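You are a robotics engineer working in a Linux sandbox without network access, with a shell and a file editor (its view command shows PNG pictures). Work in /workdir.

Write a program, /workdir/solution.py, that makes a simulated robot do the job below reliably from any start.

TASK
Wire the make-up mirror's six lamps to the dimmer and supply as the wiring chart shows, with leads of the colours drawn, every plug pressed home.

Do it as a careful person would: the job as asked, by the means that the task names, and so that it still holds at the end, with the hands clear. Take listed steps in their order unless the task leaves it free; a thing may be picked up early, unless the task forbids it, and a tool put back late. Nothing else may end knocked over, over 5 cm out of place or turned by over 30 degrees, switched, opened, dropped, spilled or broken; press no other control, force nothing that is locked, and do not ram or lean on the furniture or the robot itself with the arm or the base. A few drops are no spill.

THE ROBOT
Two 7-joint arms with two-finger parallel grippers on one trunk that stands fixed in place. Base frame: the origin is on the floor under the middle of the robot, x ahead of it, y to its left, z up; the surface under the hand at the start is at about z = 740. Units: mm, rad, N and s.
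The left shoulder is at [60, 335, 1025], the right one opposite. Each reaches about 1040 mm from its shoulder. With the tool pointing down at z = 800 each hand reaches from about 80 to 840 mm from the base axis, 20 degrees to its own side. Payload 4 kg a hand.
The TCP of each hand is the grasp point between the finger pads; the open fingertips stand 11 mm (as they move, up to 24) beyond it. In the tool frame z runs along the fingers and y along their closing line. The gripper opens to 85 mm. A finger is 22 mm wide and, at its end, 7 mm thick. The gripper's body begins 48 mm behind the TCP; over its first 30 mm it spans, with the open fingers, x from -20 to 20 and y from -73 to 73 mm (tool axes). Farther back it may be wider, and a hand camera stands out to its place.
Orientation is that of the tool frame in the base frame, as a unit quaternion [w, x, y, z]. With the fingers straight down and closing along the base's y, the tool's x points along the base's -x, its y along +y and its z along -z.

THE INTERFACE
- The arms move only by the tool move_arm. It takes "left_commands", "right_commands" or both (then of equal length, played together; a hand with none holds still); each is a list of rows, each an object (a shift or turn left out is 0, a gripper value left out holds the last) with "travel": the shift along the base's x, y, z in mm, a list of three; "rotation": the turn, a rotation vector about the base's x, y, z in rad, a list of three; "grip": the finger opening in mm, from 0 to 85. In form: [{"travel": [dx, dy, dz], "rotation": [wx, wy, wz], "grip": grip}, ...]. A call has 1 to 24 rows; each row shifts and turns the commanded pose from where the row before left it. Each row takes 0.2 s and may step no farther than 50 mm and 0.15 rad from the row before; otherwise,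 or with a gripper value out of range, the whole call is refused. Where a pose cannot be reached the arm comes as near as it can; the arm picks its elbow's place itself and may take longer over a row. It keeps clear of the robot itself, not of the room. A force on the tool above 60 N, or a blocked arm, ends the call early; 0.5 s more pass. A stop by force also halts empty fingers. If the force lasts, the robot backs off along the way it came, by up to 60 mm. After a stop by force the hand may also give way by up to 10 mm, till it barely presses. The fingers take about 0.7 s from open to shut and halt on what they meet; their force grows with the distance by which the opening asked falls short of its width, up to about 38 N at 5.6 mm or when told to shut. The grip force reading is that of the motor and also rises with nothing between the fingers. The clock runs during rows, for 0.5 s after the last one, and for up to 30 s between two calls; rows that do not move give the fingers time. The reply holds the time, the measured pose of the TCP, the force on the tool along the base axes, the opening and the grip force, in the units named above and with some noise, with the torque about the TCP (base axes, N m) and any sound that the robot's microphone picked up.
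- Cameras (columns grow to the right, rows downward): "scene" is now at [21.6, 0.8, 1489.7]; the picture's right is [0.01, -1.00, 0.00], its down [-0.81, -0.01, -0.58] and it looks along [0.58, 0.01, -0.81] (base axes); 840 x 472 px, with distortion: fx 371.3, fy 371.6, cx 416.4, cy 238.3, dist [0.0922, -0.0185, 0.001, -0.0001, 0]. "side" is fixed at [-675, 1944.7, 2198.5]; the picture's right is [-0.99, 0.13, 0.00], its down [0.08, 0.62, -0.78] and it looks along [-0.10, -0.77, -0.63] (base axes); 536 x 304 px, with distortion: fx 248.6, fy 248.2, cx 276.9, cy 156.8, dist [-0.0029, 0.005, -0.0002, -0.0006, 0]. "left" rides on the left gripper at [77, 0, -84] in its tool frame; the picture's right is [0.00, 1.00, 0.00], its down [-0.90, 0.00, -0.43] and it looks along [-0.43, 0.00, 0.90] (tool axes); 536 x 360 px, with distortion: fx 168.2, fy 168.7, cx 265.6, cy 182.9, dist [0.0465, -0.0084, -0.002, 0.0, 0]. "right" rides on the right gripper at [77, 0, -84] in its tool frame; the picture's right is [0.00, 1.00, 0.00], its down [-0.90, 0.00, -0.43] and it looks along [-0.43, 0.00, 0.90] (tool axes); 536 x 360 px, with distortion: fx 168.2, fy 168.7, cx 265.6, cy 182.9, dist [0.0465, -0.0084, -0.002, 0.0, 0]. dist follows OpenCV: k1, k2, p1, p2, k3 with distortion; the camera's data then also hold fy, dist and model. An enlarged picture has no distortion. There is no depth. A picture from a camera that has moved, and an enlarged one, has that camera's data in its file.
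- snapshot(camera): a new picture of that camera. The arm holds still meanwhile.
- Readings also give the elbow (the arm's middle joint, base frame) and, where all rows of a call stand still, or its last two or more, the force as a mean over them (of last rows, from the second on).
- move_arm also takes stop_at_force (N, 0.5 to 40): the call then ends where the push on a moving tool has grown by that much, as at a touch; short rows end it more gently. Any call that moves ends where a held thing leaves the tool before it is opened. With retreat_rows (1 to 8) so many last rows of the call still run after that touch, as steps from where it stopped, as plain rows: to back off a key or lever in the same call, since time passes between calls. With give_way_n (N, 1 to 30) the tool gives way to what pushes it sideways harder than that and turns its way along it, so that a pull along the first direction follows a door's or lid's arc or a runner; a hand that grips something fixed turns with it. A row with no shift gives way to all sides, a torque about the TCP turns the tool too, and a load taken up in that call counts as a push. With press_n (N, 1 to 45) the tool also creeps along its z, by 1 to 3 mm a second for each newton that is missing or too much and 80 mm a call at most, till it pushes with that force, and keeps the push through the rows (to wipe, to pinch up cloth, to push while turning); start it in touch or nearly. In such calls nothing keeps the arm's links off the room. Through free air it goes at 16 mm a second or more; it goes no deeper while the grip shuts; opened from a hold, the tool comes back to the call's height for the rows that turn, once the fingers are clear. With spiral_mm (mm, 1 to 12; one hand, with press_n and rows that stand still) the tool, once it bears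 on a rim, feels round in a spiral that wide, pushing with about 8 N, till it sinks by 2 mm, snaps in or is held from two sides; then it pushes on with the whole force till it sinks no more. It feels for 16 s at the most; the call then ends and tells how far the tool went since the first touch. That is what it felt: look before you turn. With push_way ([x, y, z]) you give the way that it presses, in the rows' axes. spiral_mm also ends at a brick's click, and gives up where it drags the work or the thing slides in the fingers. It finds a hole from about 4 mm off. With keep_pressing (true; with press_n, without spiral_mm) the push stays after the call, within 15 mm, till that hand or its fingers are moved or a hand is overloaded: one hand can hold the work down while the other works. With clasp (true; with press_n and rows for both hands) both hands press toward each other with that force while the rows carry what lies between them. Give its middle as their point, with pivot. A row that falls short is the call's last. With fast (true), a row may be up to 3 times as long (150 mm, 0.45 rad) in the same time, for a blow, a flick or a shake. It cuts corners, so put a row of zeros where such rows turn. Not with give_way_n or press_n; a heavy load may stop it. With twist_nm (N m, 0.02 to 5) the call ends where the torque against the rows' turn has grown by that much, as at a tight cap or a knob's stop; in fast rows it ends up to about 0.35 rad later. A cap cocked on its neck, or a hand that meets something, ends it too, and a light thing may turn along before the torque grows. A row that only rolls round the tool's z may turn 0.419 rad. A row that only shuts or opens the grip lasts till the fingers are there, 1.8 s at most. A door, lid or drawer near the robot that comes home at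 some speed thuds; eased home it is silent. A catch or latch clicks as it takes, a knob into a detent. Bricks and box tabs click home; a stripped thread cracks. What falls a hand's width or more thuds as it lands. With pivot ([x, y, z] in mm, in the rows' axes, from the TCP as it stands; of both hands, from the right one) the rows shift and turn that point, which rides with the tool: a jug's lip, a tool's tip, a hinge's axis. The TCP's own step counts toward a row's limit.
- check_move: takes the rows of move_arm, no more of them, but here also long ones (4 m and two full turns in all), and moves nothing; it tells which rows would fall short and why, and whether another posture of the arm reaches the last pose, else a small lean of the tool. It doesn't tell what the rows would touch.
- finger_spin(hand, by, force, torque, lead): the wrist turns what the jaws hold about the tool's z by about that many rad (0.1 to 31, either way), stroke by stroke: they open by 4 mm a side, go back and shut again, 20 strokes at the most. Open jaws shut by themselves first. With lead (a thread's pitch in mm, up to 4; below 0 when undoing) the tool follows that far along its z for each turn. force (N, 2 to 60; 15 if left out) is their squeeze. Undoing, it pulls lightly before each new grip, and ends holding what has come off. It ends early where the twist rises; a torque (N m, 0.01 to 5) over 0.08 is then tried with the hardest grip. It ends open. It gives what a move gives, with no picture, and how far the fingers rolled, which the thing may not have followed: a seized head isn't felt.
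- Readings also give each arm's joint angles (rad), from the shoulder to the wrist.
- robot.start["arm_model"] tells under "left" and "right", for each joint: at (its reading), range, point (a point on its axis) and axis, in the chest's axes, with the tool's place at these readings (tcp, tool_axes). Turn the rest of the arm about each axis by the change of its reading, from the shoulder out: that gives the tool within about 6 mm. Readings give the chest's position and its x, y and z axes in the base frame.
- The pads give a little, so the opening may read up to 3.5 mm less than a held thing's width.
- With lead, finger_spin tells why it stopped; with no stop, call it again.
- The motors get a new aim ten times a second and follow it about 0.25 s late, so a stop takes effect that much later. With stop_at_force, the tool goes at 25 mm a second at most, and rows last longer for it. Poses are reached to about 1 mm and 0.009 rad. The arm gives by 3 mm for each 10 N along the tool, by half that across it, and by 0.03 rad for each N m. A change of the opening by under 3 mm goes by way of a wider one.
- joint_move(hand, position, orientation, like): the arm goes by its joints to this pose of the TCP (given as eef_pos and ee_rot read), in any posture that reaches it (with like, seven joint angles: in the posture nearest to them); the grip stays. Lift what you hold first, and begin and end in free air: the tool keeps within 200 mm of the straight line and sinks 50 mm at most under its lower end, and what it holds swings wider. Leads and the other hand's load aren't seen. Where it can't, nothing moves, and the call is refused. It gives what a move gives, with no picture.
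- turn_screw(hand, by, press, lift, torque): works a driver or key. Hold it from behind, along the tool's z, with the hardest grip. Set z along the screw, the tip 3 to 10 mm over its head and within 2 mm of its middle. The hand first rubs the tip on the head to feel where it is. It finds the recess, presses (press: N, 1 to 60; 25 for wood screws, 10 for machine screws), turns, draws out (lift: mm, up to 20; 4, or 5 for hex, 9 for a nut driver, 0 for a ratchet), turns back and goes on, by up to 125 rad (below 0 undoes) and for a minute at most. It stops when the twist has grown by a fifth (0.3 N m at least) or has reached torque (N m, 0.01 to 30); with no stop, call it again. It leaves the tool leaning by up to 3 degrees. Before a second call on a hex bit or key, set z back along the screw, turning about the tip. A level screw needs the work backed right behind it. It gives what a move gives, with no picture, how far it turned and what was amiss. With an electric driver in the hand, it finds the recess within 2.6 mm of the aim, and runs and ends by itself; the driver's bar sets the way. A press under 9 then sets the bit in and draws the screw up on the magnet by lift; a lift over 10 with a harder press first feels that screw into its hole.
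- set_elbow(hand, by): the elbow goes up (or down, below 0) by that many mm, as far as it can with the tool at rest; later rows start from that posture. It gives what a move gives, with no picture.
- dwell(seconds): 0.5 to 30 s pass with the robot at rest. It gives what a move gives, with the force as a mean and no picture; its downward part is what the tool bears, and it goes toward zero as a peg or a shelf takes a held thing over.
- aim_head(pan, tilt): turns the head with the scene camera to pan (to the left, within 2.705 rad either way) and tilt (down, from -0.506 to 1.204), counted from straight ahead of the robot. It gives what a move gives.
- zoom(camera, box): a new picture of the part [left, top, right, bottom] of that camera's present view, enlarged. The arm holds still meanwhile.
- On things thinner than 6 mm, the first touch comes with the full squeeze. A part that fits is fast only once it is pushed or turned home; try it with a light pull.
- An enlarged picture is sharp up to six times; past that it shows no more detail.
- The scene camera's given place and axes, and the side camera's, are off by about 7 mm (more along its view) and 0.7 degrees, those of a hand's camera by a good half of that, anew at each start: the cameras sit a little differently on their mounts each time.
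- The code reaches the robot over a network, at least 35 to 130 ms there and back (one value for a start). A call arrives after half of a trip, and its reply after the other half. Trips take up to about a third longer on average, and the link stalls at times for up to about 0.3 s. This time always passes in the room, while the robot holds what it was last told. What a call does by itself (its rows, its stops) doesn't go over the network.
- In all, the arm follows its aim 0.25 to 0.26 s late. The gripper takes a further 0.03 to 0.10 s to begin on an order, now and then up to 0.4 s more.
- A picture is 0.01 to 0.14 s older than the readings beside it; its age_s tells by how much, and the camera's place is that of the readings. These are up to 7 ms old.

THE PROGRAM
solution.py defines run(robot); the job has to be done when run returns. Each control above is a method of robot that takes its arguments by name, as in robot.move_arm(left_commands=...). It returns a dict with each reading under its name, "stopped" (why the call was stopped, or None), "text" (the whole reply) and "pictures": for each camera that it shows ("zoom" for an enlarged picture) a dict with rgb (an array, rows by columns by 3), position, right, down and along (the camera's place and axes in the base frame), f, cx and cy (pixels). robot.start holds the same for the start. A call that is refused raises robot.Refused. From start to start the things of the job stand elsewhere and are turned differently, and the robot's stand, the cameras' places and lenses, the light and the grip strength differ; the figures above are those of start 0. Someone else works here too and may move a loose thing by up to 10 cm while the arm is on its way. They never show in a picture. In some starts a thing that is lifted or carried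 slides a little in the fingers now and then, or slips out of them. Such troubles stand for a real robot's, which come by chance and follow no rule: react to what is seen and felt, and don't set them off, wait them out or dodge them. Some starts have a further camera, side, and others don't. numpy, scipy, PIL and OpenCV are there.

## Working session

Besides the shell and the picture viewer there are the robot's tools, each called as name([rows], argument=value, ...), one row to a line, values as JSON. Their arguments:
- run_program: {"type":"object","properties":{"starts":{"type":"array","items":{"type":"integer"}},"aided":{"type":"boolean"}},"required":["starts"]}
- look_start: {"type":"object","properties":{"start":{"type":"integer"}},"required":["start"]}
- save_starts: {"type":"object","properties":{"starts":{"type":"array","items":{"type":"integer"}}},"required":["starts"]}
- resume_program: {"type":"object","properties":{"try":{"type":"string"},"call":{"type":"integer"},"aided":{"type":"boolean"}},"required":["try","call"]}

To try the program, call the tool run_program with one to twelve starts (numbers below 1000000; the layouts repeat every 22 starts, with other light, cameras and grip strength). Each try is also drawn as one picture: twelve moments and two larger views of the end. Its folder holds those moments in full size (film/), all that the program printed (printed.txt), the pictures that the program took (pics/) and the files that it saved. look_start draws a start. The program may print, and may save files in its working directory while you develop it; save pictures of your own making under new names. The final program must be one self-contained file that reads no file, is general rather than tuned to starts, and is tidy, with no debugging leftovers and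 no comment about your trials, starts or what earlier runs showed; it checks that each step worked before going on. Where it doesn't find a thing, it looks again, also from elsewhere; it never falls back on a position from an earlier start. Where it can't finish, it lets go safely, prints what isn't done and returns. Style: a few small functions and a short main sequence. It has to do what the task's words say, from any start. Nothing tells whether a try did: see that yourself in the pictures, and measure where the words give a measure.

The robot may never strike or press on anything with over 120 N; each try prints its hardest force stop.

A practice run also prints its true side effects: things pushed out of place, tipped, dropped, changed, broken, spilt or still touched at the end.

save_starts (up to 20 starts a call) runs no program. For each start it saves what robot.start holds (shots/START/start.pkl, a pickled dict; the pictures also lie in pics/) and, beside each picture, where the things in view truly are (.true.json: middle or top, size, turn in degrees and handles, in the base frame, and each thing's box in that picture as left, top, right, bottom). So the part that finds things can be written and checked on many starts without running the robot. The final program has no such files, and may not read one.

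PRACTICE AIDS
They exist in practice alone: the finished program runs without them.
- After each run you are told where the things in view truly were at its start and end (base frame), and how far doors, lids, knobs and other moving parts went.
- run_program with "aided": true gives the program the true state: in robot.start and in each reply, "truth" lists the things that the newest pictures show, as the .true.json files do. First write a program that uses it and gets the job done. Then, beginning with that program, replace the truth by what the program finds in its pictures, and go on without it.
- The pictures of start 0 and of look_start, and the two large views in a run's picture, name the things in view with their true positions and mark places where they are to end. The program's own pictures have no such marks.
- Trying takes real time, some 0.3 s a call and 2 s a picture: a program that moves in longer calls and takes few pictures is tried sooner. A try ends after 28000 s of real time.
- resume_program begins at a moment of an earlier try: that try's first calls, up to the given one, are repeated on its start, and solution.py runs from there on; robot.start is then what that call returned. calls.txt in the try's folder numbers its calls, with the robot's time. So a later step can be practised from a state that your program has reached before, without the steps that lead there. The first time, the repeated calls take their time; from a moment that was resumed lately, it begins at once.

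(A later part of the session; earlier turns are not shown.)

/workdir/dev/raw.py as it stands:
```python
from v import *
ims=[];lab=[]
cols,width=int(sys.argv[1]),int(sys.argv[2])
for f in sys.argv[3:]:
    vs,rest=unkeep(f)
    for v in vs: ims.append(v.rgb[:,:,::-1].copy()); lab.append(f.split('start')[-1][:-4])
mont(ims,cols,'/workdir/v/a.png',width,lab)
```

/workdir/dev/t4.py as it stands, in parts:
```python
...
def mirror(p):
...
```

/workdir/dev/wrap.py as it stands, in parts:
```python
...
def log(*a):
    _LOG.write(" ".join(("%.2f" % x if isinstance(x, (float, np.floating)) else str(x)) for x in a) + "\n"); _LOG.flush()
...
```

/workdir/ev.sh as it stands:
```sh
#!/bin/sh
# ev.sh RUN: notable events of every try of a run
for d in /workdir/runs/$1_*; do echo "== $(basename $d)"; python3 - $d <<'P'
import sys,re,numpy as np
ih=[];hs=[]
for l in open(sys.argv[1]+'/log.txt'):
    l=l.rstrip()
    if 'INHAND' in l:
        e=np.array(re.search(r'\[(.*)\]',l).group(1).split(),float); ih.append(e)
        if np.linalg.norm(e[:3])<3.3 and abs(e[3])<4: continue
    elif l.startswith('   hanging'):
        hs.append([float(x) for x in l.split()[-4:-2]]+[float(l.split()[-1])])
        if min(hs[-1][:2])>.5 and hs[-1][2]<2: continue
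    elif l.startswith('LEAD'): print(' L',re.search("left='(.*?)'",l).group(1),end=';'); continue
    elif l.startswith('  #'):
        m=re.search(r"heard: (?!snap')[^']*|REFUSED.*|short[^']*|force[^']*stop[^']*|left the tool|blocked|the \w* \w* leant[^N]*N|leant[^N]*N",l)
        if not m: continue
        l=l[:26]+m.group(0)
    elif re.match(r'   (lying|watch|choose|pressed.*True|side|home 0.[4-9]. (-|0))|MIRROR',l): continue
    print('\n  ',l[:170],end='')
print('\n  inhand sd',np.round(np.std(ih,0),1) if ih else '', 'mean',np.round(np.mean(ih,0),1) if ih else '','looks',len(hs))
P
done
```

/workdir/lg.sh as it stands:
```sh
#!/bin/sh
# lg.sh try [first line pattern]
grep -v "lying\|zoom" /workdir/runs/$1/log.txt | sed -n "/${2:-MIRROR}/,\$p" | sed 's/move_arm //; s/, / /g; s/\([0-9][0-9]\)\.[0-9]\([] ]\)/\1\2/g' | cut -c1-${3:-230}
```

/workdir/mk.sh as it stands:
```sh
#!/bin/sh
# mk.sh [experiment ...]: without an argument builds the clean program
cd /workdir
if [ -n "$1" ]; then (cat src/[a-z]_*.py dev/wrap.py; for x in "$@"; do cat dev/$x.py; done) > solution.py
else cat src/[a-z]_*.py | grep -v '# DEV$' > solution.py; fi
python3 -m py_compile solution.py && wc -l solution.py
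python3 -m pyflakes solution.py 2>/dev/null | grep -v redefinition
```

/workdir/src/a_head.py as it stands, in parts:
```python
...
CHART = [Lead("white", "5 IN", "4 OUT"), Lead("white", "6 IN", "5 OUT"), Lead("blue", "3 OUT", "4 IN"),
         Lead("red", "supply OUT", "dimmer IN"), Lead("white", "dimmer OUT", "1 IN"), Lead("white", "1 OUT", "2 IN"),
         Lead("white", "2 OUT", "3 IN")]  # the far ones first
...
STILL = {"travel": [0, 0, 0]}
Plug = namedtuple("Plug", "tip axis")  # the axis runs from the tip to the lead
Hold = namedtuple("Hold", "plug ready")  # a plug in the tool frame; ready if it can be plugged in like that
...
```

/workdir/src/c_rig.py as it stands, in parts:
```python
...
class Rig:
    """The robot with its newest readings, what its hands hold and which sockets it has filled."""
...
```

run_program(starts=[19,4,5,7,10], aided=true)

```text
start 19: the program ran to its end; ended at 684 s after 438 calls; force stops 0; side effects: none; picture: runs/022_start19/film.png
truly, at the start (base frame, mm): red link lead middle [738.0, 535.0, 743.0]; red barrel plug middle [701.0, 468.0, 745.0], turned -18.0 degrees; red barrel plug middle [744.0, 459.0, 745.0], turned 176.0 degrees; blue link lead middle [607.0, 518.0, 742.0]; blue barrel plug middle [605.0, 422.0, 745.0], turned 12.0 degrees; blue barrel plug middle [648.0, 431.0, 745.0], turned -169.0 degrees; white link lead middle [521.0, 519.0, 743.0]; white barrel plug middle [504.0, 449.0, 745.0], turned 0.0 degrees; white barrel plug middle [548.0, 452.0, 745.0], turned -170.0 degrees; white link lead middle [439.0, -119.0, 743.0]; white barrel plug middle [382.0, -76.0, 745.0], turned 39.0 degrees; white barrel plug middle [418.0, -51.0, 745.0], turned -150.0 degrees; white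 link lead middle [572.0, -249.0, 743.0]; white barrel plug middle [579.0, -178.0, 745.0], turned -19.0 degrees; white barrel plug middle [619.0, -196.0, 745.0], turned 151.0 degrees; white link lead middle [696.0, -268.0, 743.0]
truly, at the end (base frame, mm): red link lead middle [689.0, 326.0, 855.0]; red barrel plug middle [708.0, 325.0, 786.0], turned 162.0 degrees; red barrel plug middle [648.0, 325.0, 786.0], turned -142.0 degrees; blue link lead middle [654.0, -60.0, 829.0]; blue barrel plug middle [548.0, -95.0, 786.0], turned 134.0 degrees; blue barrel plug middle [748.0, -95.0, 786.0], turned -118.0 degrees; white link lead middle [762.0, 139.0, 850.0]; white barrel plug middle [748.0, 155.0, 786.0], turned 167.0 degrees; white barrel plug middle [748.0, 110.0, 786.0], turned -155.0 degrees; white link lead middle [760.0, 1.0, 851.0]; white barrel plug middle [748.0, -15.0, 786.0], turned -163.0 degrees; white barrel plug middle [748.0, 30.0, 786.0], turned 147.0 degrees; white link lead middle [560.0, 279.0, 849.0]; white barrel plug middle [548.0, 235.0, 786.0], turned -165.0 degrees; white barrel plug middle [548.0, 325.0, 786.0], turned 149.0 degrees; white link lead middle [561.0, 128.0, 851.0]
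All seven leads are plugged in.

start 4: the program ran to its end; ended at 722 s after 449 calls; force stops 0; side effects: none; picture: runs/022_start4/film.png
truly, at the start (base frame, mm): red link lead middle [787.0, 277.0, 743.0]; red barrel plug middle [744.0, 214.0, 745.0], turned -23.0 degrees; red barrel plug middle [786.0, 201.0, 745.0], turned 170.0 degrees; blue link lead middle [634.0, 338.0, 742.0]; blue barrel plug middle [613.0, 244.0, 745.0], turned 1.0 degrees; blue barrel plug middle [657.0, 245.0, 745.0], turned 180.0 degrees; white link lead middle [428.0, 233.0, 743.0]; white barrel plug middle [430.0, 162.0, 745.0], turned 16.0 degrees; white barrel plug middle [472.0, 177.0, 745.0], turned -154.0 degrees; white link lead middle [475.0, -397.0, 743.0]; white barrel plug middle [439.0, -336.0, 745.0], turned 17.0 degrees; white barrel plug middle [481.0, -326.0, 745.0], turned -173.0 degrees; white link lead middle [547.0, -438.0, 743.0]; white barrel plug middle [534.0, -368.0, 745.0], turned -3.0 degrees; white barrel plug middle [577.0, -373.0, 745.0], turned 168.0 degrees; white link lead middle [695.0, -469.0, 743.0]
truly, at the end (base frame, mm): red link lead middle [690.0, 124.0, 855.0]; red barrel plug middle [708.0, 125.0, 786.0], turned 160.0 degrees; red barrel plug middle [648.0, 125.0, 786.0], turned -138.0 degrees; blue link lead middle [655.0, -261.0, 832.0]; blue barrel plug middle [548.0, -294.0, 786.0], turned 135.0 degrees; blue barrel plug middle [748.0, -295.0, 786.0], turned -133.0 degrees; white link lead middle [761.0, -63.0, 851.0]; white barrel plug middle [748.0, -45.0, 786.0], turned 168.0 degrees; white barrel plug middle [748.0, -90.0, 786.0], turned -165.0 degrees; white link lead middle [764.0,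 -198.0, 849.0]; white barrel plug middle [748.0, -215.0, 786.0], turned -158.0 degrees; white barrel plug middle [748.0, -169.0, 786.0], turned 150.0 degrees; white link lead middle [560.0, 79.0, 849.0]; white barrel plug middle [548.0, 35.0, 786.0], turned -160.0 degrees; white barrel plug middle [548.0, 125.0, 786.0], turned 136.0 degrees; white link lead middle [561.0, -73.0, 851.0]
All seven leads are plugged in.

start 5: the program ran to its end; ended at 740 s after 439 calls; force stops 0; side effects: none; picture: runs/022_start5/film.png
truly, at the start (base frame, mm): red link lead middle [717.0, 410.0, 743.0]; red barrel plug middle [718.0, 334.0, 745.0], turned 12.0 degrees; red barrel plug middle [760.0, 347.0, 745.0], turned -155.0 degrees; blue link lead middle [642.0, 444.0, 742.0]; blue barrel plug middle [622.0, 350.0, 745.0], turned 2.0 degrees; blue barrel plug middle [666.0, 351.0, 745.0], turned -179.0 degrees; white link lead middle [450.0, 356.0, 743.0]; white barrel plug middle [453.0, 285.0, 745.0], turned 16.0 degrees; white barrel plug middle [494.0, 300.0, 745.0], turned -154.0 degrees; white link lead middle [448.0, -369.0, 743.0]; white barrel plug middle [454.0, -298.0, 745.0], turned -18.0 degrees; white barrel plug middle [494.0, -315.0, 745.0], turned 152.0 degrees; white link lead middle [576.0, -350.0, 743.0]; white barrel plug middle [570.0, -278.0, 745.0], turned -9.0 degrees; white barrel plug middle [613.0, -288.0, 745.0], turned 162.0 degrees; white link lead middle [711.0, -351.0, 743.0]
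truly, at the end (base frame, mm): red link lead middle [689.0, 226.0, 855.0]; red barrel plug middle [708.0, 225.0, 786.0], turned 163.0 degrees; red barrel plug middle [648.0, 226.0, 786.0], turned -135.0 degrees; blue link lead middle [655.0, -162.0, 830.0]; blue barrel plug middle [548.0, -195.0, 786.0], turned 136.0 degrees; blue barrel plug middle [748.0, -195.0, 786.0], turned -126.0 degrees; white link lead middle [762.0, 37.0, 850.0]; white barrel plug middle [748.0, 55.0, 786.0], turned 168.0 degrees; white barrel plug middle [748.0, 10.0, 786.0], turned -166.0 degrees; white link lead middle [762.0, -100.0, 851.0]; white barrel plug middle [748.0, -115.0, 786.0], turned -166.0 degrees; white barrel plug middle [748.0, -70.0, 786.0], turned 153.0 degrees; white link lead middle [559.0, 180.0, 849.0]; white barrel plug middle [548.0, 135.0, 786.0], turned -164.0 degrees; white barrel plug middle [548.0, 225.0, 786.0], turned 153.0 degrees; white link lead middle [560.0, 26.0, 851.0]
All seven leads are plugged in.

start 7: the program ran to its end; ended at 667 s after 423 calls; force stops 0; side effects: none; picture: runs/022_start7/film.png
truly, at the start (base frame, mm): red link lead middle [721.0, 441.0, 743.0]; red barrel plug middle [715.0, 365.0, 745.0], turned 7.0 degrees; red barrel plug middle [758.0, 375.0, 745.0], turned -159.0 degrees; blue link lead middle [655.0, 455.0, 742.0]; blue barrel plug middle [613.0, 369.0, 745.0], turned -13.0 degrees; blue barrel plug middle [656.0, 359.0, 745.0], turned 167.0 degrees; white link lead middle [490.0, 467.0, 743.0]; white barrel plug middle [496.0, 396.0, 745.0], turned 18.0 degrees; white barrel plug middle [536.0, 413.0, 745.0], turned -151.0 degrees; white link lead middle [460.0, -295.0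, 743.0]; white barrel plug middle [433.0, -229.0, 745.0], turned 8.0 degrees; white barrel plug middle [477.0, -226.0, 745.0], turned 179.0 degrees; white link lead middle [535.0, -343.0, 743.0]; white barrel plug middle [532.0, -271.0, 745.0], turned -11.0 degrees; white barrel plug middle [575.0, -283.0, 745.0], turned 159.0 degrees; white link lead middle [651.0, -341.0, 743.0]
truly, at the end (base frame, mm): red link lead middle [638.0, 277.0, 855.0]; red barrel plug middle [658.0, 275.0, 786.0], turned 163.0 degrees; red barrel plug middle [598.0, 275.0, 786.0], turned -134.0 degrees; blue link lead middle [605.0, -111.0, 830.0]; blue barrel plug middle [498.0, -145.0, 786.0], turned 135.0 degrees; blue barrel plug middle [698.0, -145.0, 786.0], turned -123.0 degrees; white link lead middle [711.0, 87.0, 851.0]; white barrel plug middle [698.0, 105.0, 786.0], turned 168.0 degrees; white barrel plug middle [698.0, 60.0, 786.0], turned -168.0 degrees; white link lead middle [710.0, -49.0, 851.0]; white barrel plug middle [698.0, -65.0, 786.0], turned -163.0 degrees; white barrel plug middle [698.0, -20.0, 786.0], turned 152.0 degrees; white link lead middle [510.0, 230.0, 849.0]; white barrel plug middle [498.0, 185.0, 786.0], turned -167.0 degrees; white barrel plug middle [498.0, 275.0, 786.0], turned 150.0 degrees; white link lead middle [511.0, 77.0, 851.0]
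All seven leads are plugged in.

start 10: the program ran to its end; ended at 669 s after 423 calls; force stops 0; side effects: none; picture: runs/022_start10/film.png
truly, at the start (base frame, mm): red link lead middle [691.0, 516.0, 743.0]; red barrel plug middle [676.0, 441.0, 745.0], turned 0.0 degrees; red barrel plug middle [720.0, 445.0, 745.0], turned -166.0 degrees; blue link lead middle [562.0, 544.0, 742.0]; blue barrel plug middle [568.0, 449.0, 745.0], turned 17.0 degrees; blue barrel plug middle [610.0, 462.0, 745.0], turned -162.0 degrees; white link lead middle [517.0, 472.0, 743.0]; white barrel plug middle [467.0, 421.0, 745.0], turned -30.0 degrees; white barrel plug middle [507.0, 401.0, 745.0], turned 160.0 degrees; white link lead middle [351.0, -209.0, 743.0]; white barrel plug middle [351.0, -137.0, 745.0], turned -14.0 degrees; white barrel plug middle [393.0, -151.0, 745.0], turned 156.0 degrees; white link lead middle [478.0, -233.0, 743.0]; white barrel plug middle [464.0, -163.0, 745.0], turned -3.0 degrees; white barrel plug middle [508.0, -168.0, 745.0], turned 168.0 degrees; white link lead middle [585.0, -238.0, 743.0]
truly, at the end (base frame, mm): red link lead middle [638.0, 326.0, 855.0]; red barrel plug middle [658.0, 325.0, 786.0], turned 164.0 degrees; red barrel plug middle [598.0, 325.0, 786.0], turned -135.0 degrees; blue link lead middle [605.0, -61.0, 828.0]; blue barrel plug middle [498.0, -95.0, 786.0], turned 135.0 degrees; blue barrel plug middle [698.0, -95.0, 786.0], turned -124.0 degrees; white link lead middle [711.0, 137.0, 851.0]; white barrel plug middle [698.0, 155.0, 786.0], turned 166.0 degrees; white barrel plug middle [698.0, 110.0, 786.0], turned -175.0 degrees; white link lead middle [711.0,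 0.0, 851.0]; white barrel plug middle [698.0, -15.0, 786.0], turned -165.0 degrees; white barrel plug middle [698.0, 30.0, 786.0], turned 142.0 degrees; white link lead middle [509.0, 280.0, 849.0]; white barrel plug middle [498.0, 235.0, 786.0], turned -165.0 degrees; white barrel plug middle [498.0, 325.0, 786.0], turned 150.0 degrees; white link lead middle [511.0, 121.0, 846.0]
All seven leads are plugged in.
```

```bash
cd /workdir; ./ev.sh 022; grep -h pressed runs/022_start19/log.txt | head -4
```

```text
== 022_start10
 L 5 IN; L 6 IN; L 3 OUT; L supply OUT; L dimmer OUT; L 1 OUT; L 2 OUT;
  inhand sd [0.5 0.3 0.6 0.9] mean [ 0.8 -0.   0.4  0.5] looks 29
== 022_start19
 L 5 IN; L 6 IN; L 3 OUT; L supply OUT; L dimmer OUT; L 1 OUT; L 2 OUT;
      home 0.39 1.31
      home 0.39 0.86
  inhand sd [0.5 0.4 0.5 1. ] mean [0.8 0.  0.1 0.4] looks 30
== 022_start4
 L 5 IN; L 6 IN; L 3 OUT;
     # 154 move_arm t 262.50 short by 8.0 mm and 0.0 rad)
      SLID left [ 1.7 -0.1  0.8  6.8] t 314.50
      SLID right [-1.   0.3 -0.2  2.2] t 326.40 L supply OUT; L dimmer OUT; L 1 OUT; L 2 OUT;
  inhand sd [0.6 0.3 0.5 0.9] mean [1.  0.  0.1 0. ] looks 29
== 022_start5
 L 5 IN;
      SLID left [ 0.4  0.4 -1.6  4.7] t 126.10 L 6 IN;
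      SLID right [-1.1 -0.3  0.6  1.8] t 213.60 L 3 OUT;
      SLID right [-0.8  0.2 -0.1  2.4] t 337.00 L supply OUT; L dimmer OUT; L 1 OUT; L 2 OUT;
  inhand sd [0.8 0.4 0.7 1.1] mean [ 0.3 -0.1  0.2  0.2] looks 29
== 022_start7
 L 5 IN; L 6 IN; L 3 OUT; L supply OUT; L dimmer OUT; L 1 OUT; L 2 OUT;
  inhand sd [1.3 0.3 0.9 1. ] mean [ 0.5 -0.   0.3  0.5] looks 29
   pressed [ 1.08 -0.11 -9.66] 6.80 True
   pressed [ 0.76  0.64 -9.56] 6.30 True
   pressed [ 0.94 -0.09 -9.26] 6.60 True
   pressed [ 1.18  0.53 -9.48] 6.70 True
```

```bash
cd /workdir; ./lg.sh 022_start4 "# 153 " 300 | head -3; echo; ./lg.sh 022_start4 "" 260 | grep -B6 -A2 "SLID left"; echo;  ./lg.sh 022_start5 "" 260 | grep -B7 -A1 "SLID left"; grep -h "   home" runs/022*/log.txt | awk '{print $2}' | sort -n | head -8 | xargs;  grep -h "   home" runs/022*/log.txt | awk '{print $3}' | sort -n | sed -n '1p;$p' | xargs; cd dev; python3 raw.py 3 640 ../runs/022*/end*.pkl
```

```text
  # 153 t 257.90 L [611 242 764] F[-1.5 -0.1 -0.3] w10 q[0.4 0.9 0.4 1.4 -0.4 0.9 -1.4] ey210  
  # 154 t 262.50 L [565 248 1209] F[-0.8 -0.2 -0.3] w10 q[0.3 0.6 0.3 0.5 -0.2 2.1 -1.7] ey276  ['left hand out of reach approached as far as the arm can: row 19 (row 19: joint 6 at its end (1 is at the shoulder); short by 8.0 mm and 0.0 rad)']
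   INHAND left [ 1.6 -0.1 -0.7 -0.9] t 262.50

   watch [ 1.7  0.1 -0.7] [ 0.7  0.1 -1.7]
  # 184 t 308.20 L [394 57 942] F[-0.8 -0.4 0.2] w11 q[0.5 0.3 0.3 2.1 -1.1 0.9 -1.0] ey275 R [396 -61 944] F[0.0 -0.8 0.1] w10 q[-0.0 0.4 -0.2 2.1 -1.1 0.8 -0.9] ey-338  
   INHAND left [1.1 0.6 0.6 1.9] t 308.20
  # 185 t 311.30 L [547 -274 932] F[0.4 -0.5 0.7] w11 q[0.8 0.9 0.3 1.0 -0.9 1.0 -1.8] ey81 R [734 -312 940] F[0.0 0.2 -0.1] w10 q[-0.3 1.2 -0.0 0.4 -0.8 1.7 -1.3] ey-448  
  # 186 t 312.80 L [549 -282 850] F[0.4 0.2 -0.6] w10 q[0.8 1.1 0.3 1.0 -1.0 0.9 -1.7] ey65 R [744 -308 847] F[0.0 -0.6 0.2] w10 q[-0.3 1.3 -0.0 0.5 -0.7 1.6 -1.2] ey-448  
  # 187 t 314.50 L [544 -289 819] F[0.9 -1.1 -0.5] w10 q[0.8 1.1 0.3 1.0 -1.0 0.8 -1.7] ey59  
   SLID left [ 1.7 -0.1  0.8  6.8] t 314.50
  # 188 t 315.70 L [545 -288 820] F[-0.3 -0.1 0.0] w10 q[0.8 1.1 0.3 1.0 -1.0 0.8 -1.7] ey58  
  # 189 t 320.10 L [548 -288 808] F[0.5 -1.2 -0.4] w10 q[0.8 1.1 0.2 1.0 -1.0 0.8 -1.6] ey60 {'press_n': 18} ['the left tool went since the first touch: [2.1 1.0 -8.7]' 'heard: snap' 'stopped in row 4 (left hand): it sank and bears again or is held from two si

   hanging [ 0.04  0.01 -0.05] [-0.12 -0.2   0.97] 0.70 0.65 gap 0.89
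  # 73 t 119.80 R [398 -0.2 890] F[0.1 -0.4 -0.5] w10 q[0.3 0.6 0.0 1.9 -1.1 1.0 -0.7] ey-268  
   watch [-0.4  1.   0.5] [-0.4  1.   0.5]
  # 74 t 121.80 L [398 54 942] F[-0.4 -0.3 0.5] w10 q[0.6 0.3 0.4 2.1 -1.1 0.8 -1.0] ey266 R [399 -56 944] F[0.1 -0.3 -0.1] w10 q[0.3 0.3 0.1 2.1 -1.0 0.9 -1.0] ey-292  
   INHAND right [-1.5  0.4  0.2  1.9] t 121.80
  # 75 t 124.70 L [745 -52 939] F[-0.7 -0.5 -0.4] w10 q[0.4 1.1 0.4 0.5 -1.0 1.4 -1.7] ey198 R [745 -135 937] F[0.1 -0.3 -0.3] w10 q[0.1 1.1 0.2 0.6 -0.9 1.5 -1.4] ey-314  
  # 76 t 126.10 L [748 -61 844] F[-0.5 0.4 0.9] w10 q[0.4 1.2 0.4 0.6 -1.0 1.2 -1.6] ey187 R [749 -125 847] F[-0.4 0.2 -0.1] w10 q[0.1 1.2 0.2 0.7 -0.9 1.4 -1.3] ey-309  
   SLID left [ 0.4  0.4 -1.6  4.7] t 126.10
  # 77 t 127.50 L [750 -66 820] F[0.6 -0.4 0.4] w10 q[0.4 1.3 0.4 0.6 -1.0 1.2 -1.6] ey182  
0.39 0.39 0.53 0.53 0.54 0.55 0.55 0.55
-2.02 1.31
```

View /workdir/v/a.png

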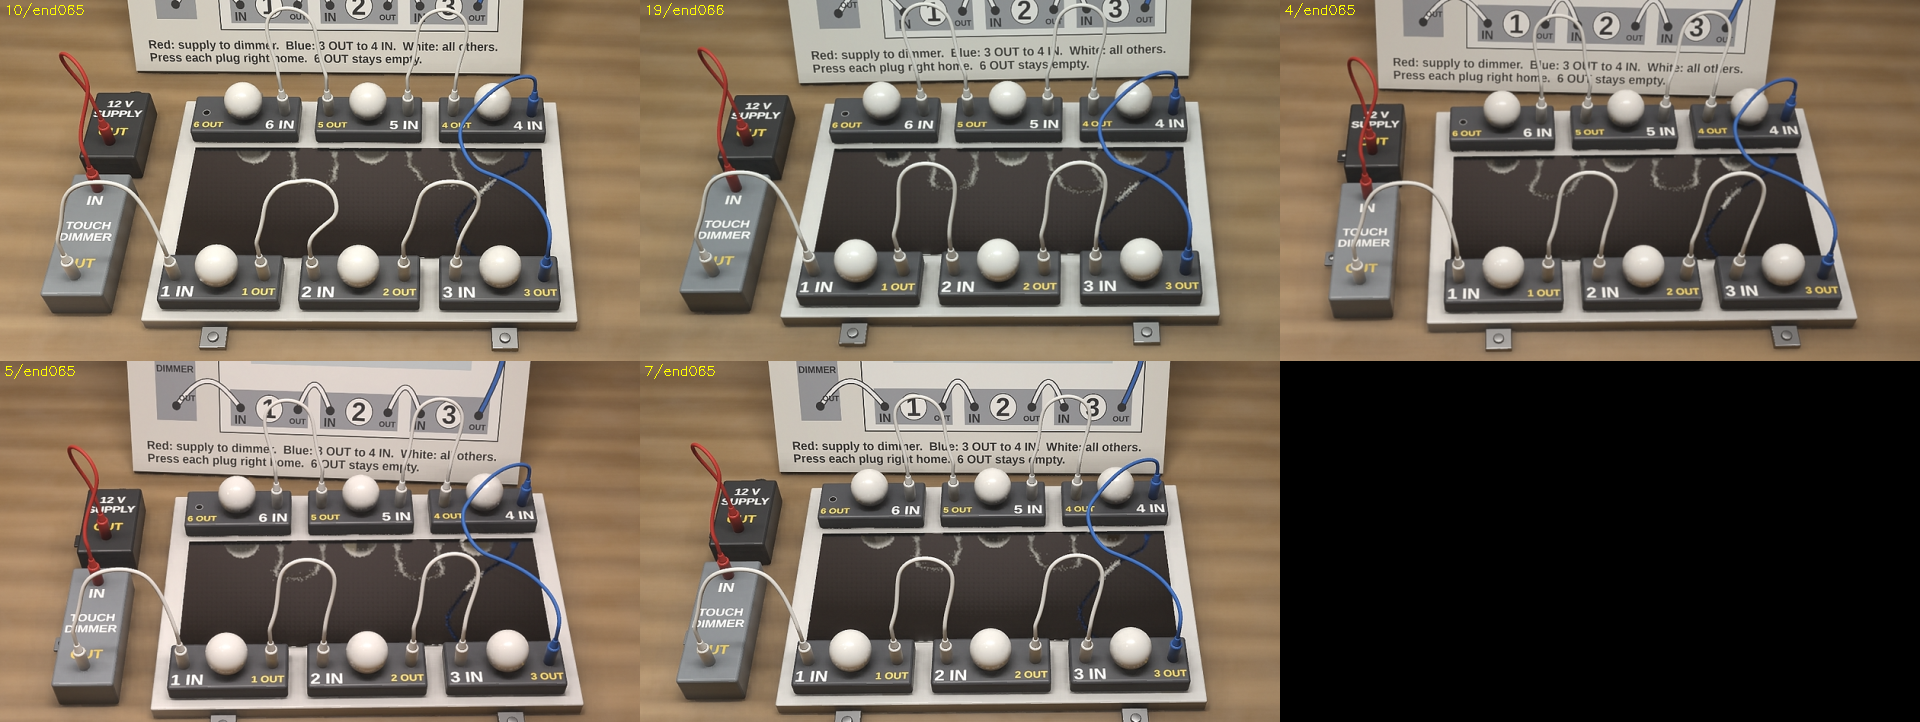

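```bash
cd /workdir; cat > dev/x4.py <<'E'

# fault injection: (lead index, function, nth rig.move/settle call within it, action)
import sys as _sys
def _slip(hand):
    def act(rig):
        h = hand or next(iter(rig.held))
        rig.robot.move_arm(**{h + "_commands": [{"grip": 30}, STILL, STILL]}); rig.robot.move_arm(**{h + "_commands": [{"grip": 0}]})
    return act
def _lie(hand, by):
    def act(rig):
        p = rig.held[hand].plug; out = np.cross([0, 1, 0], p.axis)
        rig.held[hand] = Hold(Plug(p.tip + by * out, p.axis), True)
    return act
def _doubt(rig): rig.filled[_LEAD[0].left] = False
PLANS = {
 "a": [(0, "bring_forward", 2, _slip(None)), (1, "plug_in", 3, _slip("left")), (2, "press_home:right", 1, _slip("right")),
       (3, "plug_in", 1, _lie("left", 9)), (4, "press_home:right", 1, _lie("right", -17)), (5, "press_home:right", 1, _doubt), (6, "take_hanging", 2, _slip(None))],
 "b": [(0, "press_home:right", 1, _slip("right")), (1, "press_home:right", 1, _lie("right", 15)), (2, "bring_forward", 2, _slip(None)),
       (3, "let_hang", 2, _slip("right")), (4, "plug_in", 1, _lie("left", 18)), (5, "plug_in", 3, _slip("right")), (6, "press_home:right", 1, _slip("right"))],
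}
_LEAD, _COUNT, _PLAN = [None], {}, []
_wire, _move, _settle = wire, Rig.move, Rig.settle
def wire(rig, mirror, lead):
    if _LEAD[0] is None: _PLAN.extend(PLANS["a" if mirror.centre[0] < 620 else "b"])
    _LEAD[0] = lead; _COUNT.clear(); return _wire(rig, mirror, lead)
def _inject(rig):
    fr = _sys._getframe(2); name = fr.f_code.co_name
    if name == "press_home": name += ":" + fr.f_locals["hand"]
    if name not in _COUNT and name not in ("settle", "park", "draw_clear"): log("   step", name)
    _COUNT[name] = _COUNT.get(name, 0) + 1
    for item in list(_PLAN):
        if CHART[item[0]] == _LEAD[0] and item[1:3] == (name, _COUNT[name]):
            _PLAN.remove(item); log("INJECT", *item[:3]); item[3](rig)
def _m(rig, *a, **k): _inject(rig); return _move(rig, *a, **k)
def _s(rig, *a, **k): _inject(rig); return _settle(rig, *a, **k)
Rig.move, Rig.settle = _m, _s
E
sed -i 's/(lying|watch|choose|/(step (pick|bring|take_h|let|plug|press_h|meas)|lying|watch|choose|/' ev.sh; ./mk.sh x2 x4
```

```text
1038 solution.py
```

run_program(starts=[7,4], aided=true)

```text
start 7: the program ran to its end; ended at 1974 s after 1269 calls; force stops 0; side effects: none; picture: runs/023_start7/film.png
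truly, at the start (base frame, mm): red link lead middle [721.0, 441.0, 743.0]; red barrel plug middle [715.0, 365.0, 745.0], turned 7.0 degrees; red barrel plug middle [758.0, 375.0, 745.0], turned -159.0 degrees; blue link lead middle [655.0, 455.0, 742.0]; blue barrel plug middle [613.0, 369.0, 745.0], turned -13.0 degrees; blue barrel plug middle [656.0, 359.0, 745.0], turned 167.0 degrees; white link lead middle [490.0, 467.0, 743.0]; white barrel plug middle [496.0, 396.0, 745.0], turned 18.0 degrees; white barrel plug middle [536.0, 413.0, 745.0], turned -151.0 degrees; white link lead middle [460.0, -295.0, 743.0]; white barrel plug middle [433.0, -229.0, 745.0], turned 8.0 degrees; white barrel plug middle [477.0, -226.0, 745.0], turned 179.0 degrees; white link lead middle [535.0, -343.0, 743.0]; white barrel plug middle [532.0, -271.0, 745.0], turned -11.0 degrees; white barrel plug middle [575.0, -283.0, 745.0], turned 159.0 degrees; white link lead middle [651.0, -341.0, 743.0]
truly, at the end (base frame, mm): red link lead middle [642.0, 277.0, 853.0]; red barrel plug middle [658.0, 277.0, 786.0], turned 159.0 degrees; red barrel plug middle [598.0, 275.0, 786.0], turned -105.0 degrees; blue link lead middle [304.0, -27.0, 751.0]; blue barrel plug middle [385.0, 17.0, 747.0], turned 50.0 degrees; blue barrel plug middle [311.0, -143.0, 746.0], turned -31.0 degrees; white link lead middle [710.0, -36.0, 851.0]; white barrel plug middle [698.0, -20.0, 786.0], turned 168.0 degrees; white barrel plug middle [698.0, -65.0, 786.0], turned -141.0 degrees; white link lead middle [688.0, 81.0, 852.0]; white barrel plug middle [698.0, 105.0, 786.0], turned 72.0 degrees; white barrel plug middle [698.0, 60.0, 786.0], turned -87.0 degrees; white link lead middle [401.0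, 46.0, 748.0]; white barrel plug middle [404.0, 74.0, 746.0], turned 83.0 degrees; white barrel plug middle [369.0, 119.0, 746.0], turned -7.0 degrees; white link lead middle [510.0, 230.0, 849.0]
ug doesn't show
3 OUT to 4 IN: the hanging plug doesn't show
3 OUT to 4 IN: the hanging plug doesn't show
3 OUT to 4 IN: the hanging plug doesn't show
3 OUT to 4 IN: the hanging plug doesn't show
3 OUT to 4 IN: the hanging plug doesn't show
3 OUT to 4 IN: the hanging plug doesn't show
2 OUT to 3 IN: the hanging plug doesn't show
2 OUT to 3 IN: the plug isn't where it lay
2 OUT to 3 IN: the hanging plug doesn't show
2 OUT to 3 IN: the hanging plug doesn't show
2 OUT to 3 IN: the hanging plug doesn't show
2 OUT to 3 IN: the hanging plug doesn't show
2 OUT to 3 IN: the hanging plug doesn't show
2 OUT to 3 IN: the hanging plug doesn't show
6 IN to 5 OUT: the hanging plug doesn't show
6 IN to 5 OUT: the hanging plug doesn't show
6 IN to 5 OUT: the hanging plug doesn't show
6 IN to 5 OUT: the hanging plug doesn't show
6 IN to 5 OUT: the plug isn't where it lay
3 OUT to 4 IN: the hanging plug doesn't show
3 OUT to 4 IN: stopped in row 10 (left hand): the arm was blocked (hand on something outside); the commanded pose is now the measured one
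3 OUT to 4 IN: the hanging plug doesn't show
3 OUT to 4 IN: the hanging plug doesn't show
3 OUT to 4 IN: the hanging plug doesn't show
3 OUT to 4 IN: the hanging plug doesn't show
3 OUT to 4 IN: the hanging plug doesn't show
3 OUT to 4 IN: the hanging plug doesn't show
2 OUT to 3 IN: the fingers didn't shut on the plug
2 OUT to 3 IN: the hanging plug doesn't show
2 OUT to 3 IN: the hanging plug doesn't show
2 OUT to 3 IN: the hanging plug doesn't show
2 OUT to 3 IN: the hanging plug doesn't show
2 OUT to 3 IN: the hanging plug doesn't show
2 OUT to 3 IN: the hanging plug doesn't show
2 OUT to 3 IN: the hanging plug doesn't show
3 OUT to 4 IN: the fingers didn't shut on the plug
3 OUT to 4 IN: the fingers didn't shut on the plug
3 OUT to 4 IN: the fingers didn't shut on the plug
3 OUT to 4 IN: the fingers didn't shut on the plug
3 OUT to 4 IN: the hanging plug doesn't show
3 OUT to 4 IN: the hanging plug doesn't show
3 OUT to 4 IN: the hanging plug doesn't show
3 OUT to 4 IN: the hanging plug doesn't show
2 OUT to 3 IN: the hanging plug doesn't show
2 OUT to 3 IN: the hanging plug doesn't show
2 OUT to 3 IN: the hanging plug doesn't show
2 OUT to 3 IN: the hanging plug doesn't show
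2 OUT to 3 IN: the hanging plug doesn't show
2 OUT to 3 IN: the hanging plug doesn't show
2 OUT to 3 IN: the hanging plug doesn't show
2 OUT to 3 IN: the hanging plug doesn't show
Not done: blue lead from 3 OUT to 4 IN, white lead from 2 OUT to 3 IN

start 4: the program ran to its end; ended at 2890 s after 1838 calls; force stops 0; side effects: none; picture: runs/023_start4/film.png
truly, at the start (base frame, mm): red link lead middle [787.0, 277.0, 743.0]; red barrel plug middle [744.0, 214.0, 745.0], turned -23.0 degrees; red barrel plug middle [786.0, 201.0, 745.0], turned 170.0 degrees; blue link lead middle [634.0, 338.0, 742.0]; blue barrel plug middle [613.0, 244.0, 745.0], turned 1.0 degrees; blue barrel plug middle [657.0, 245.0, 745.0], turned 180.0 degrees; white link lead middle [428.0, 233.0, 743.0]; white barrel plug middle [430.0, 162.0, 745.0], turned 16.0 degrees; white barrel plug middle [472.0, 177.0, 745.0], turned -154.0 degrees; white link lead middle [475.0, -397.0, 743.0]; white barrel plug middle [439.0, -336.0, 745.0], turned 17.0 degrees; white barrel plug middle [481.0, -326.0, 745.0], turned -173.0 degrees; white link lead middle [547.0, -438.0, 743.0]; white barrel plug middle [534.0, -368.0, 745.0], turned -3.0 degrees; white barrel plug middle [577.0, -373.0, 745.0], turned 168.0 degrees; white link lead middle [695.0, -469.0, 743.0]
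truly, at the end (base frame, mm): red link lead middle [694.0, 111.0, 849.0]; red barrel plug middle [708.0, 125.0, 786.0], turned 146.0 degrees; red barrel plug middle [648.0, 124.0, 786.0], turned -107.0 degrees; blue link lead middle [654.0, -262.0, 828.0]; blue barrel plug middle [548.0, -295.0, 786.0], turned 123.0 degrees; blue barrel plug middle [748.0, -295.0, 786.0], turned -113.0 degrees; white link lead middle [760.0, -62.0, 851.0]; white barrel plug middle [748.0, -45.0, 786.0], turned 166.0 degrees; white barrel plug middle [748.0, -90.0, 786.0], turned -149.0 degrees; white link lead middle [369.0, -40.0, 754.0]; white barrel plug middle [355.0, -70.0, 746.0], turned 71.0 degrees; white barrel plug middle [413.0, -102.0, 752.0], turned -16.0 degrees; white link lead middle [383.0, -57.0, 754.0]; white barrel plug middle [371.0, -100.0, 746.0], turned 45.0 degrees; white barrel plug middle [393.0, -115.0, 747.0], turned 151.0 degrees; white link lead middle [321.0, -115.0, 747.0]
plug isn't where it lay
1 OUT to 2 IN: the hanging plug doesn't show
1 OUT to 2 IN: the hanging plug doesn't show
1 OUT to 2 IN: the hanging plug doesn't show
1 OUT to 2 IN: the hanging plug doesn't show
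1 OUT to 2 IN: the hanging plug doesn't show
1 OUT to 2 IN: the hanging plug doesn't show
1 OUT to 2 IN: the hanging plug doesn't show
2 OUT to 3 IN: the hanging plug doesn't keep still
2 OUT to 3 IN: the hanging plug doesn't show
2 OUT to 3 IN: the hanging plug doesn't show
2 OUT to 3 IN: the hanging plug doesn't show
2 OUT to 3 IN: the hanging plug doesn't show
2 OUT to 3 IN: the hanging plug doesn't show
2 OUT to 3 IN: the hanging plug doesn't show
2 OUT to 3 IN: the hanging plug doesn't show
5 IN to 4 OUT: the hanging plug doesn't show
5 IN to 4 OUT: the hanging plug doesn't show
5 IN to 4 OUT: the hanging plug doesn't show
5 IN to 4 OUT: the hanging plug doesn't show
5 IN to 4 OUT: the plug isn't where it lay
5 IN to 4 OUT: the hanging plug doesn't show
5 IN to 4 OUT: the hanging plug doesn't show
5 IN to 4 OUT: the hanging plug doesn't show
dimmer OUT to 1 IN: the hanging plug doesn't keep still
dimmer OUT to 1 IN: the hanging plug doesn't keep still
dimmer OUT to 1 IN: the hanging plug doesn't keep still
dimmer OUT to 1 IN: the hanging plug doesn't keep still
dimmer OUT to 1 IN: the hanging plug doesn't show
dimmer OUT to 1 IN: the hanging plug doesn't show
dimmer OUT to 1 IN: the hanging plug doesn't show
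dimmer OUT to 1 IN: the hanging plug doesn't show
1 OUT to 2 IN: stopped in row 7 (right hand): the held thing left the tool; the commanded pose is now the measured one
1 OUT to 2 IN: the hanging plug doesn't show
1 OUT to 2 IN: the hanging plug doesn't show
1 OUT to 2 IN: the hanging plug doesn't show
1 OUT to 2 IN: the hanging plug doesn't show
1 OUT to 2 IN: the fingers didn't shut on the plug
1 OUT to 2 IN: the hanging plug doesn't show
1 OUT to 2 IN: the hanging plug doesn't show
2 OUT to 3 IN: the hanging plug doesn't show
2 OUT to 3 IN: the hanging plug doesn't show
2 OUT to 3 IN: the hanging plug doesn't show
2 OUT to 3 IN: the hanging plug doesn't show
2 OUT to 3 IN: stopped in row 13 (right hand): the held thing left the tool; the commanded pose is now the measured one
2 OUT to 3 IN: the hanging plug doesn't show
2 OUT to 3 IN: the hanging plug doesn't show
2 OUT to 3 IN: the hanging plug doesn't show
Not done: white lead from 5 IN to 4 OUT, white lead from dimmer OUT to 1 IN, white lead from 1 OUT to 2 IN, white lead from 2 OUT to 3 IN
```

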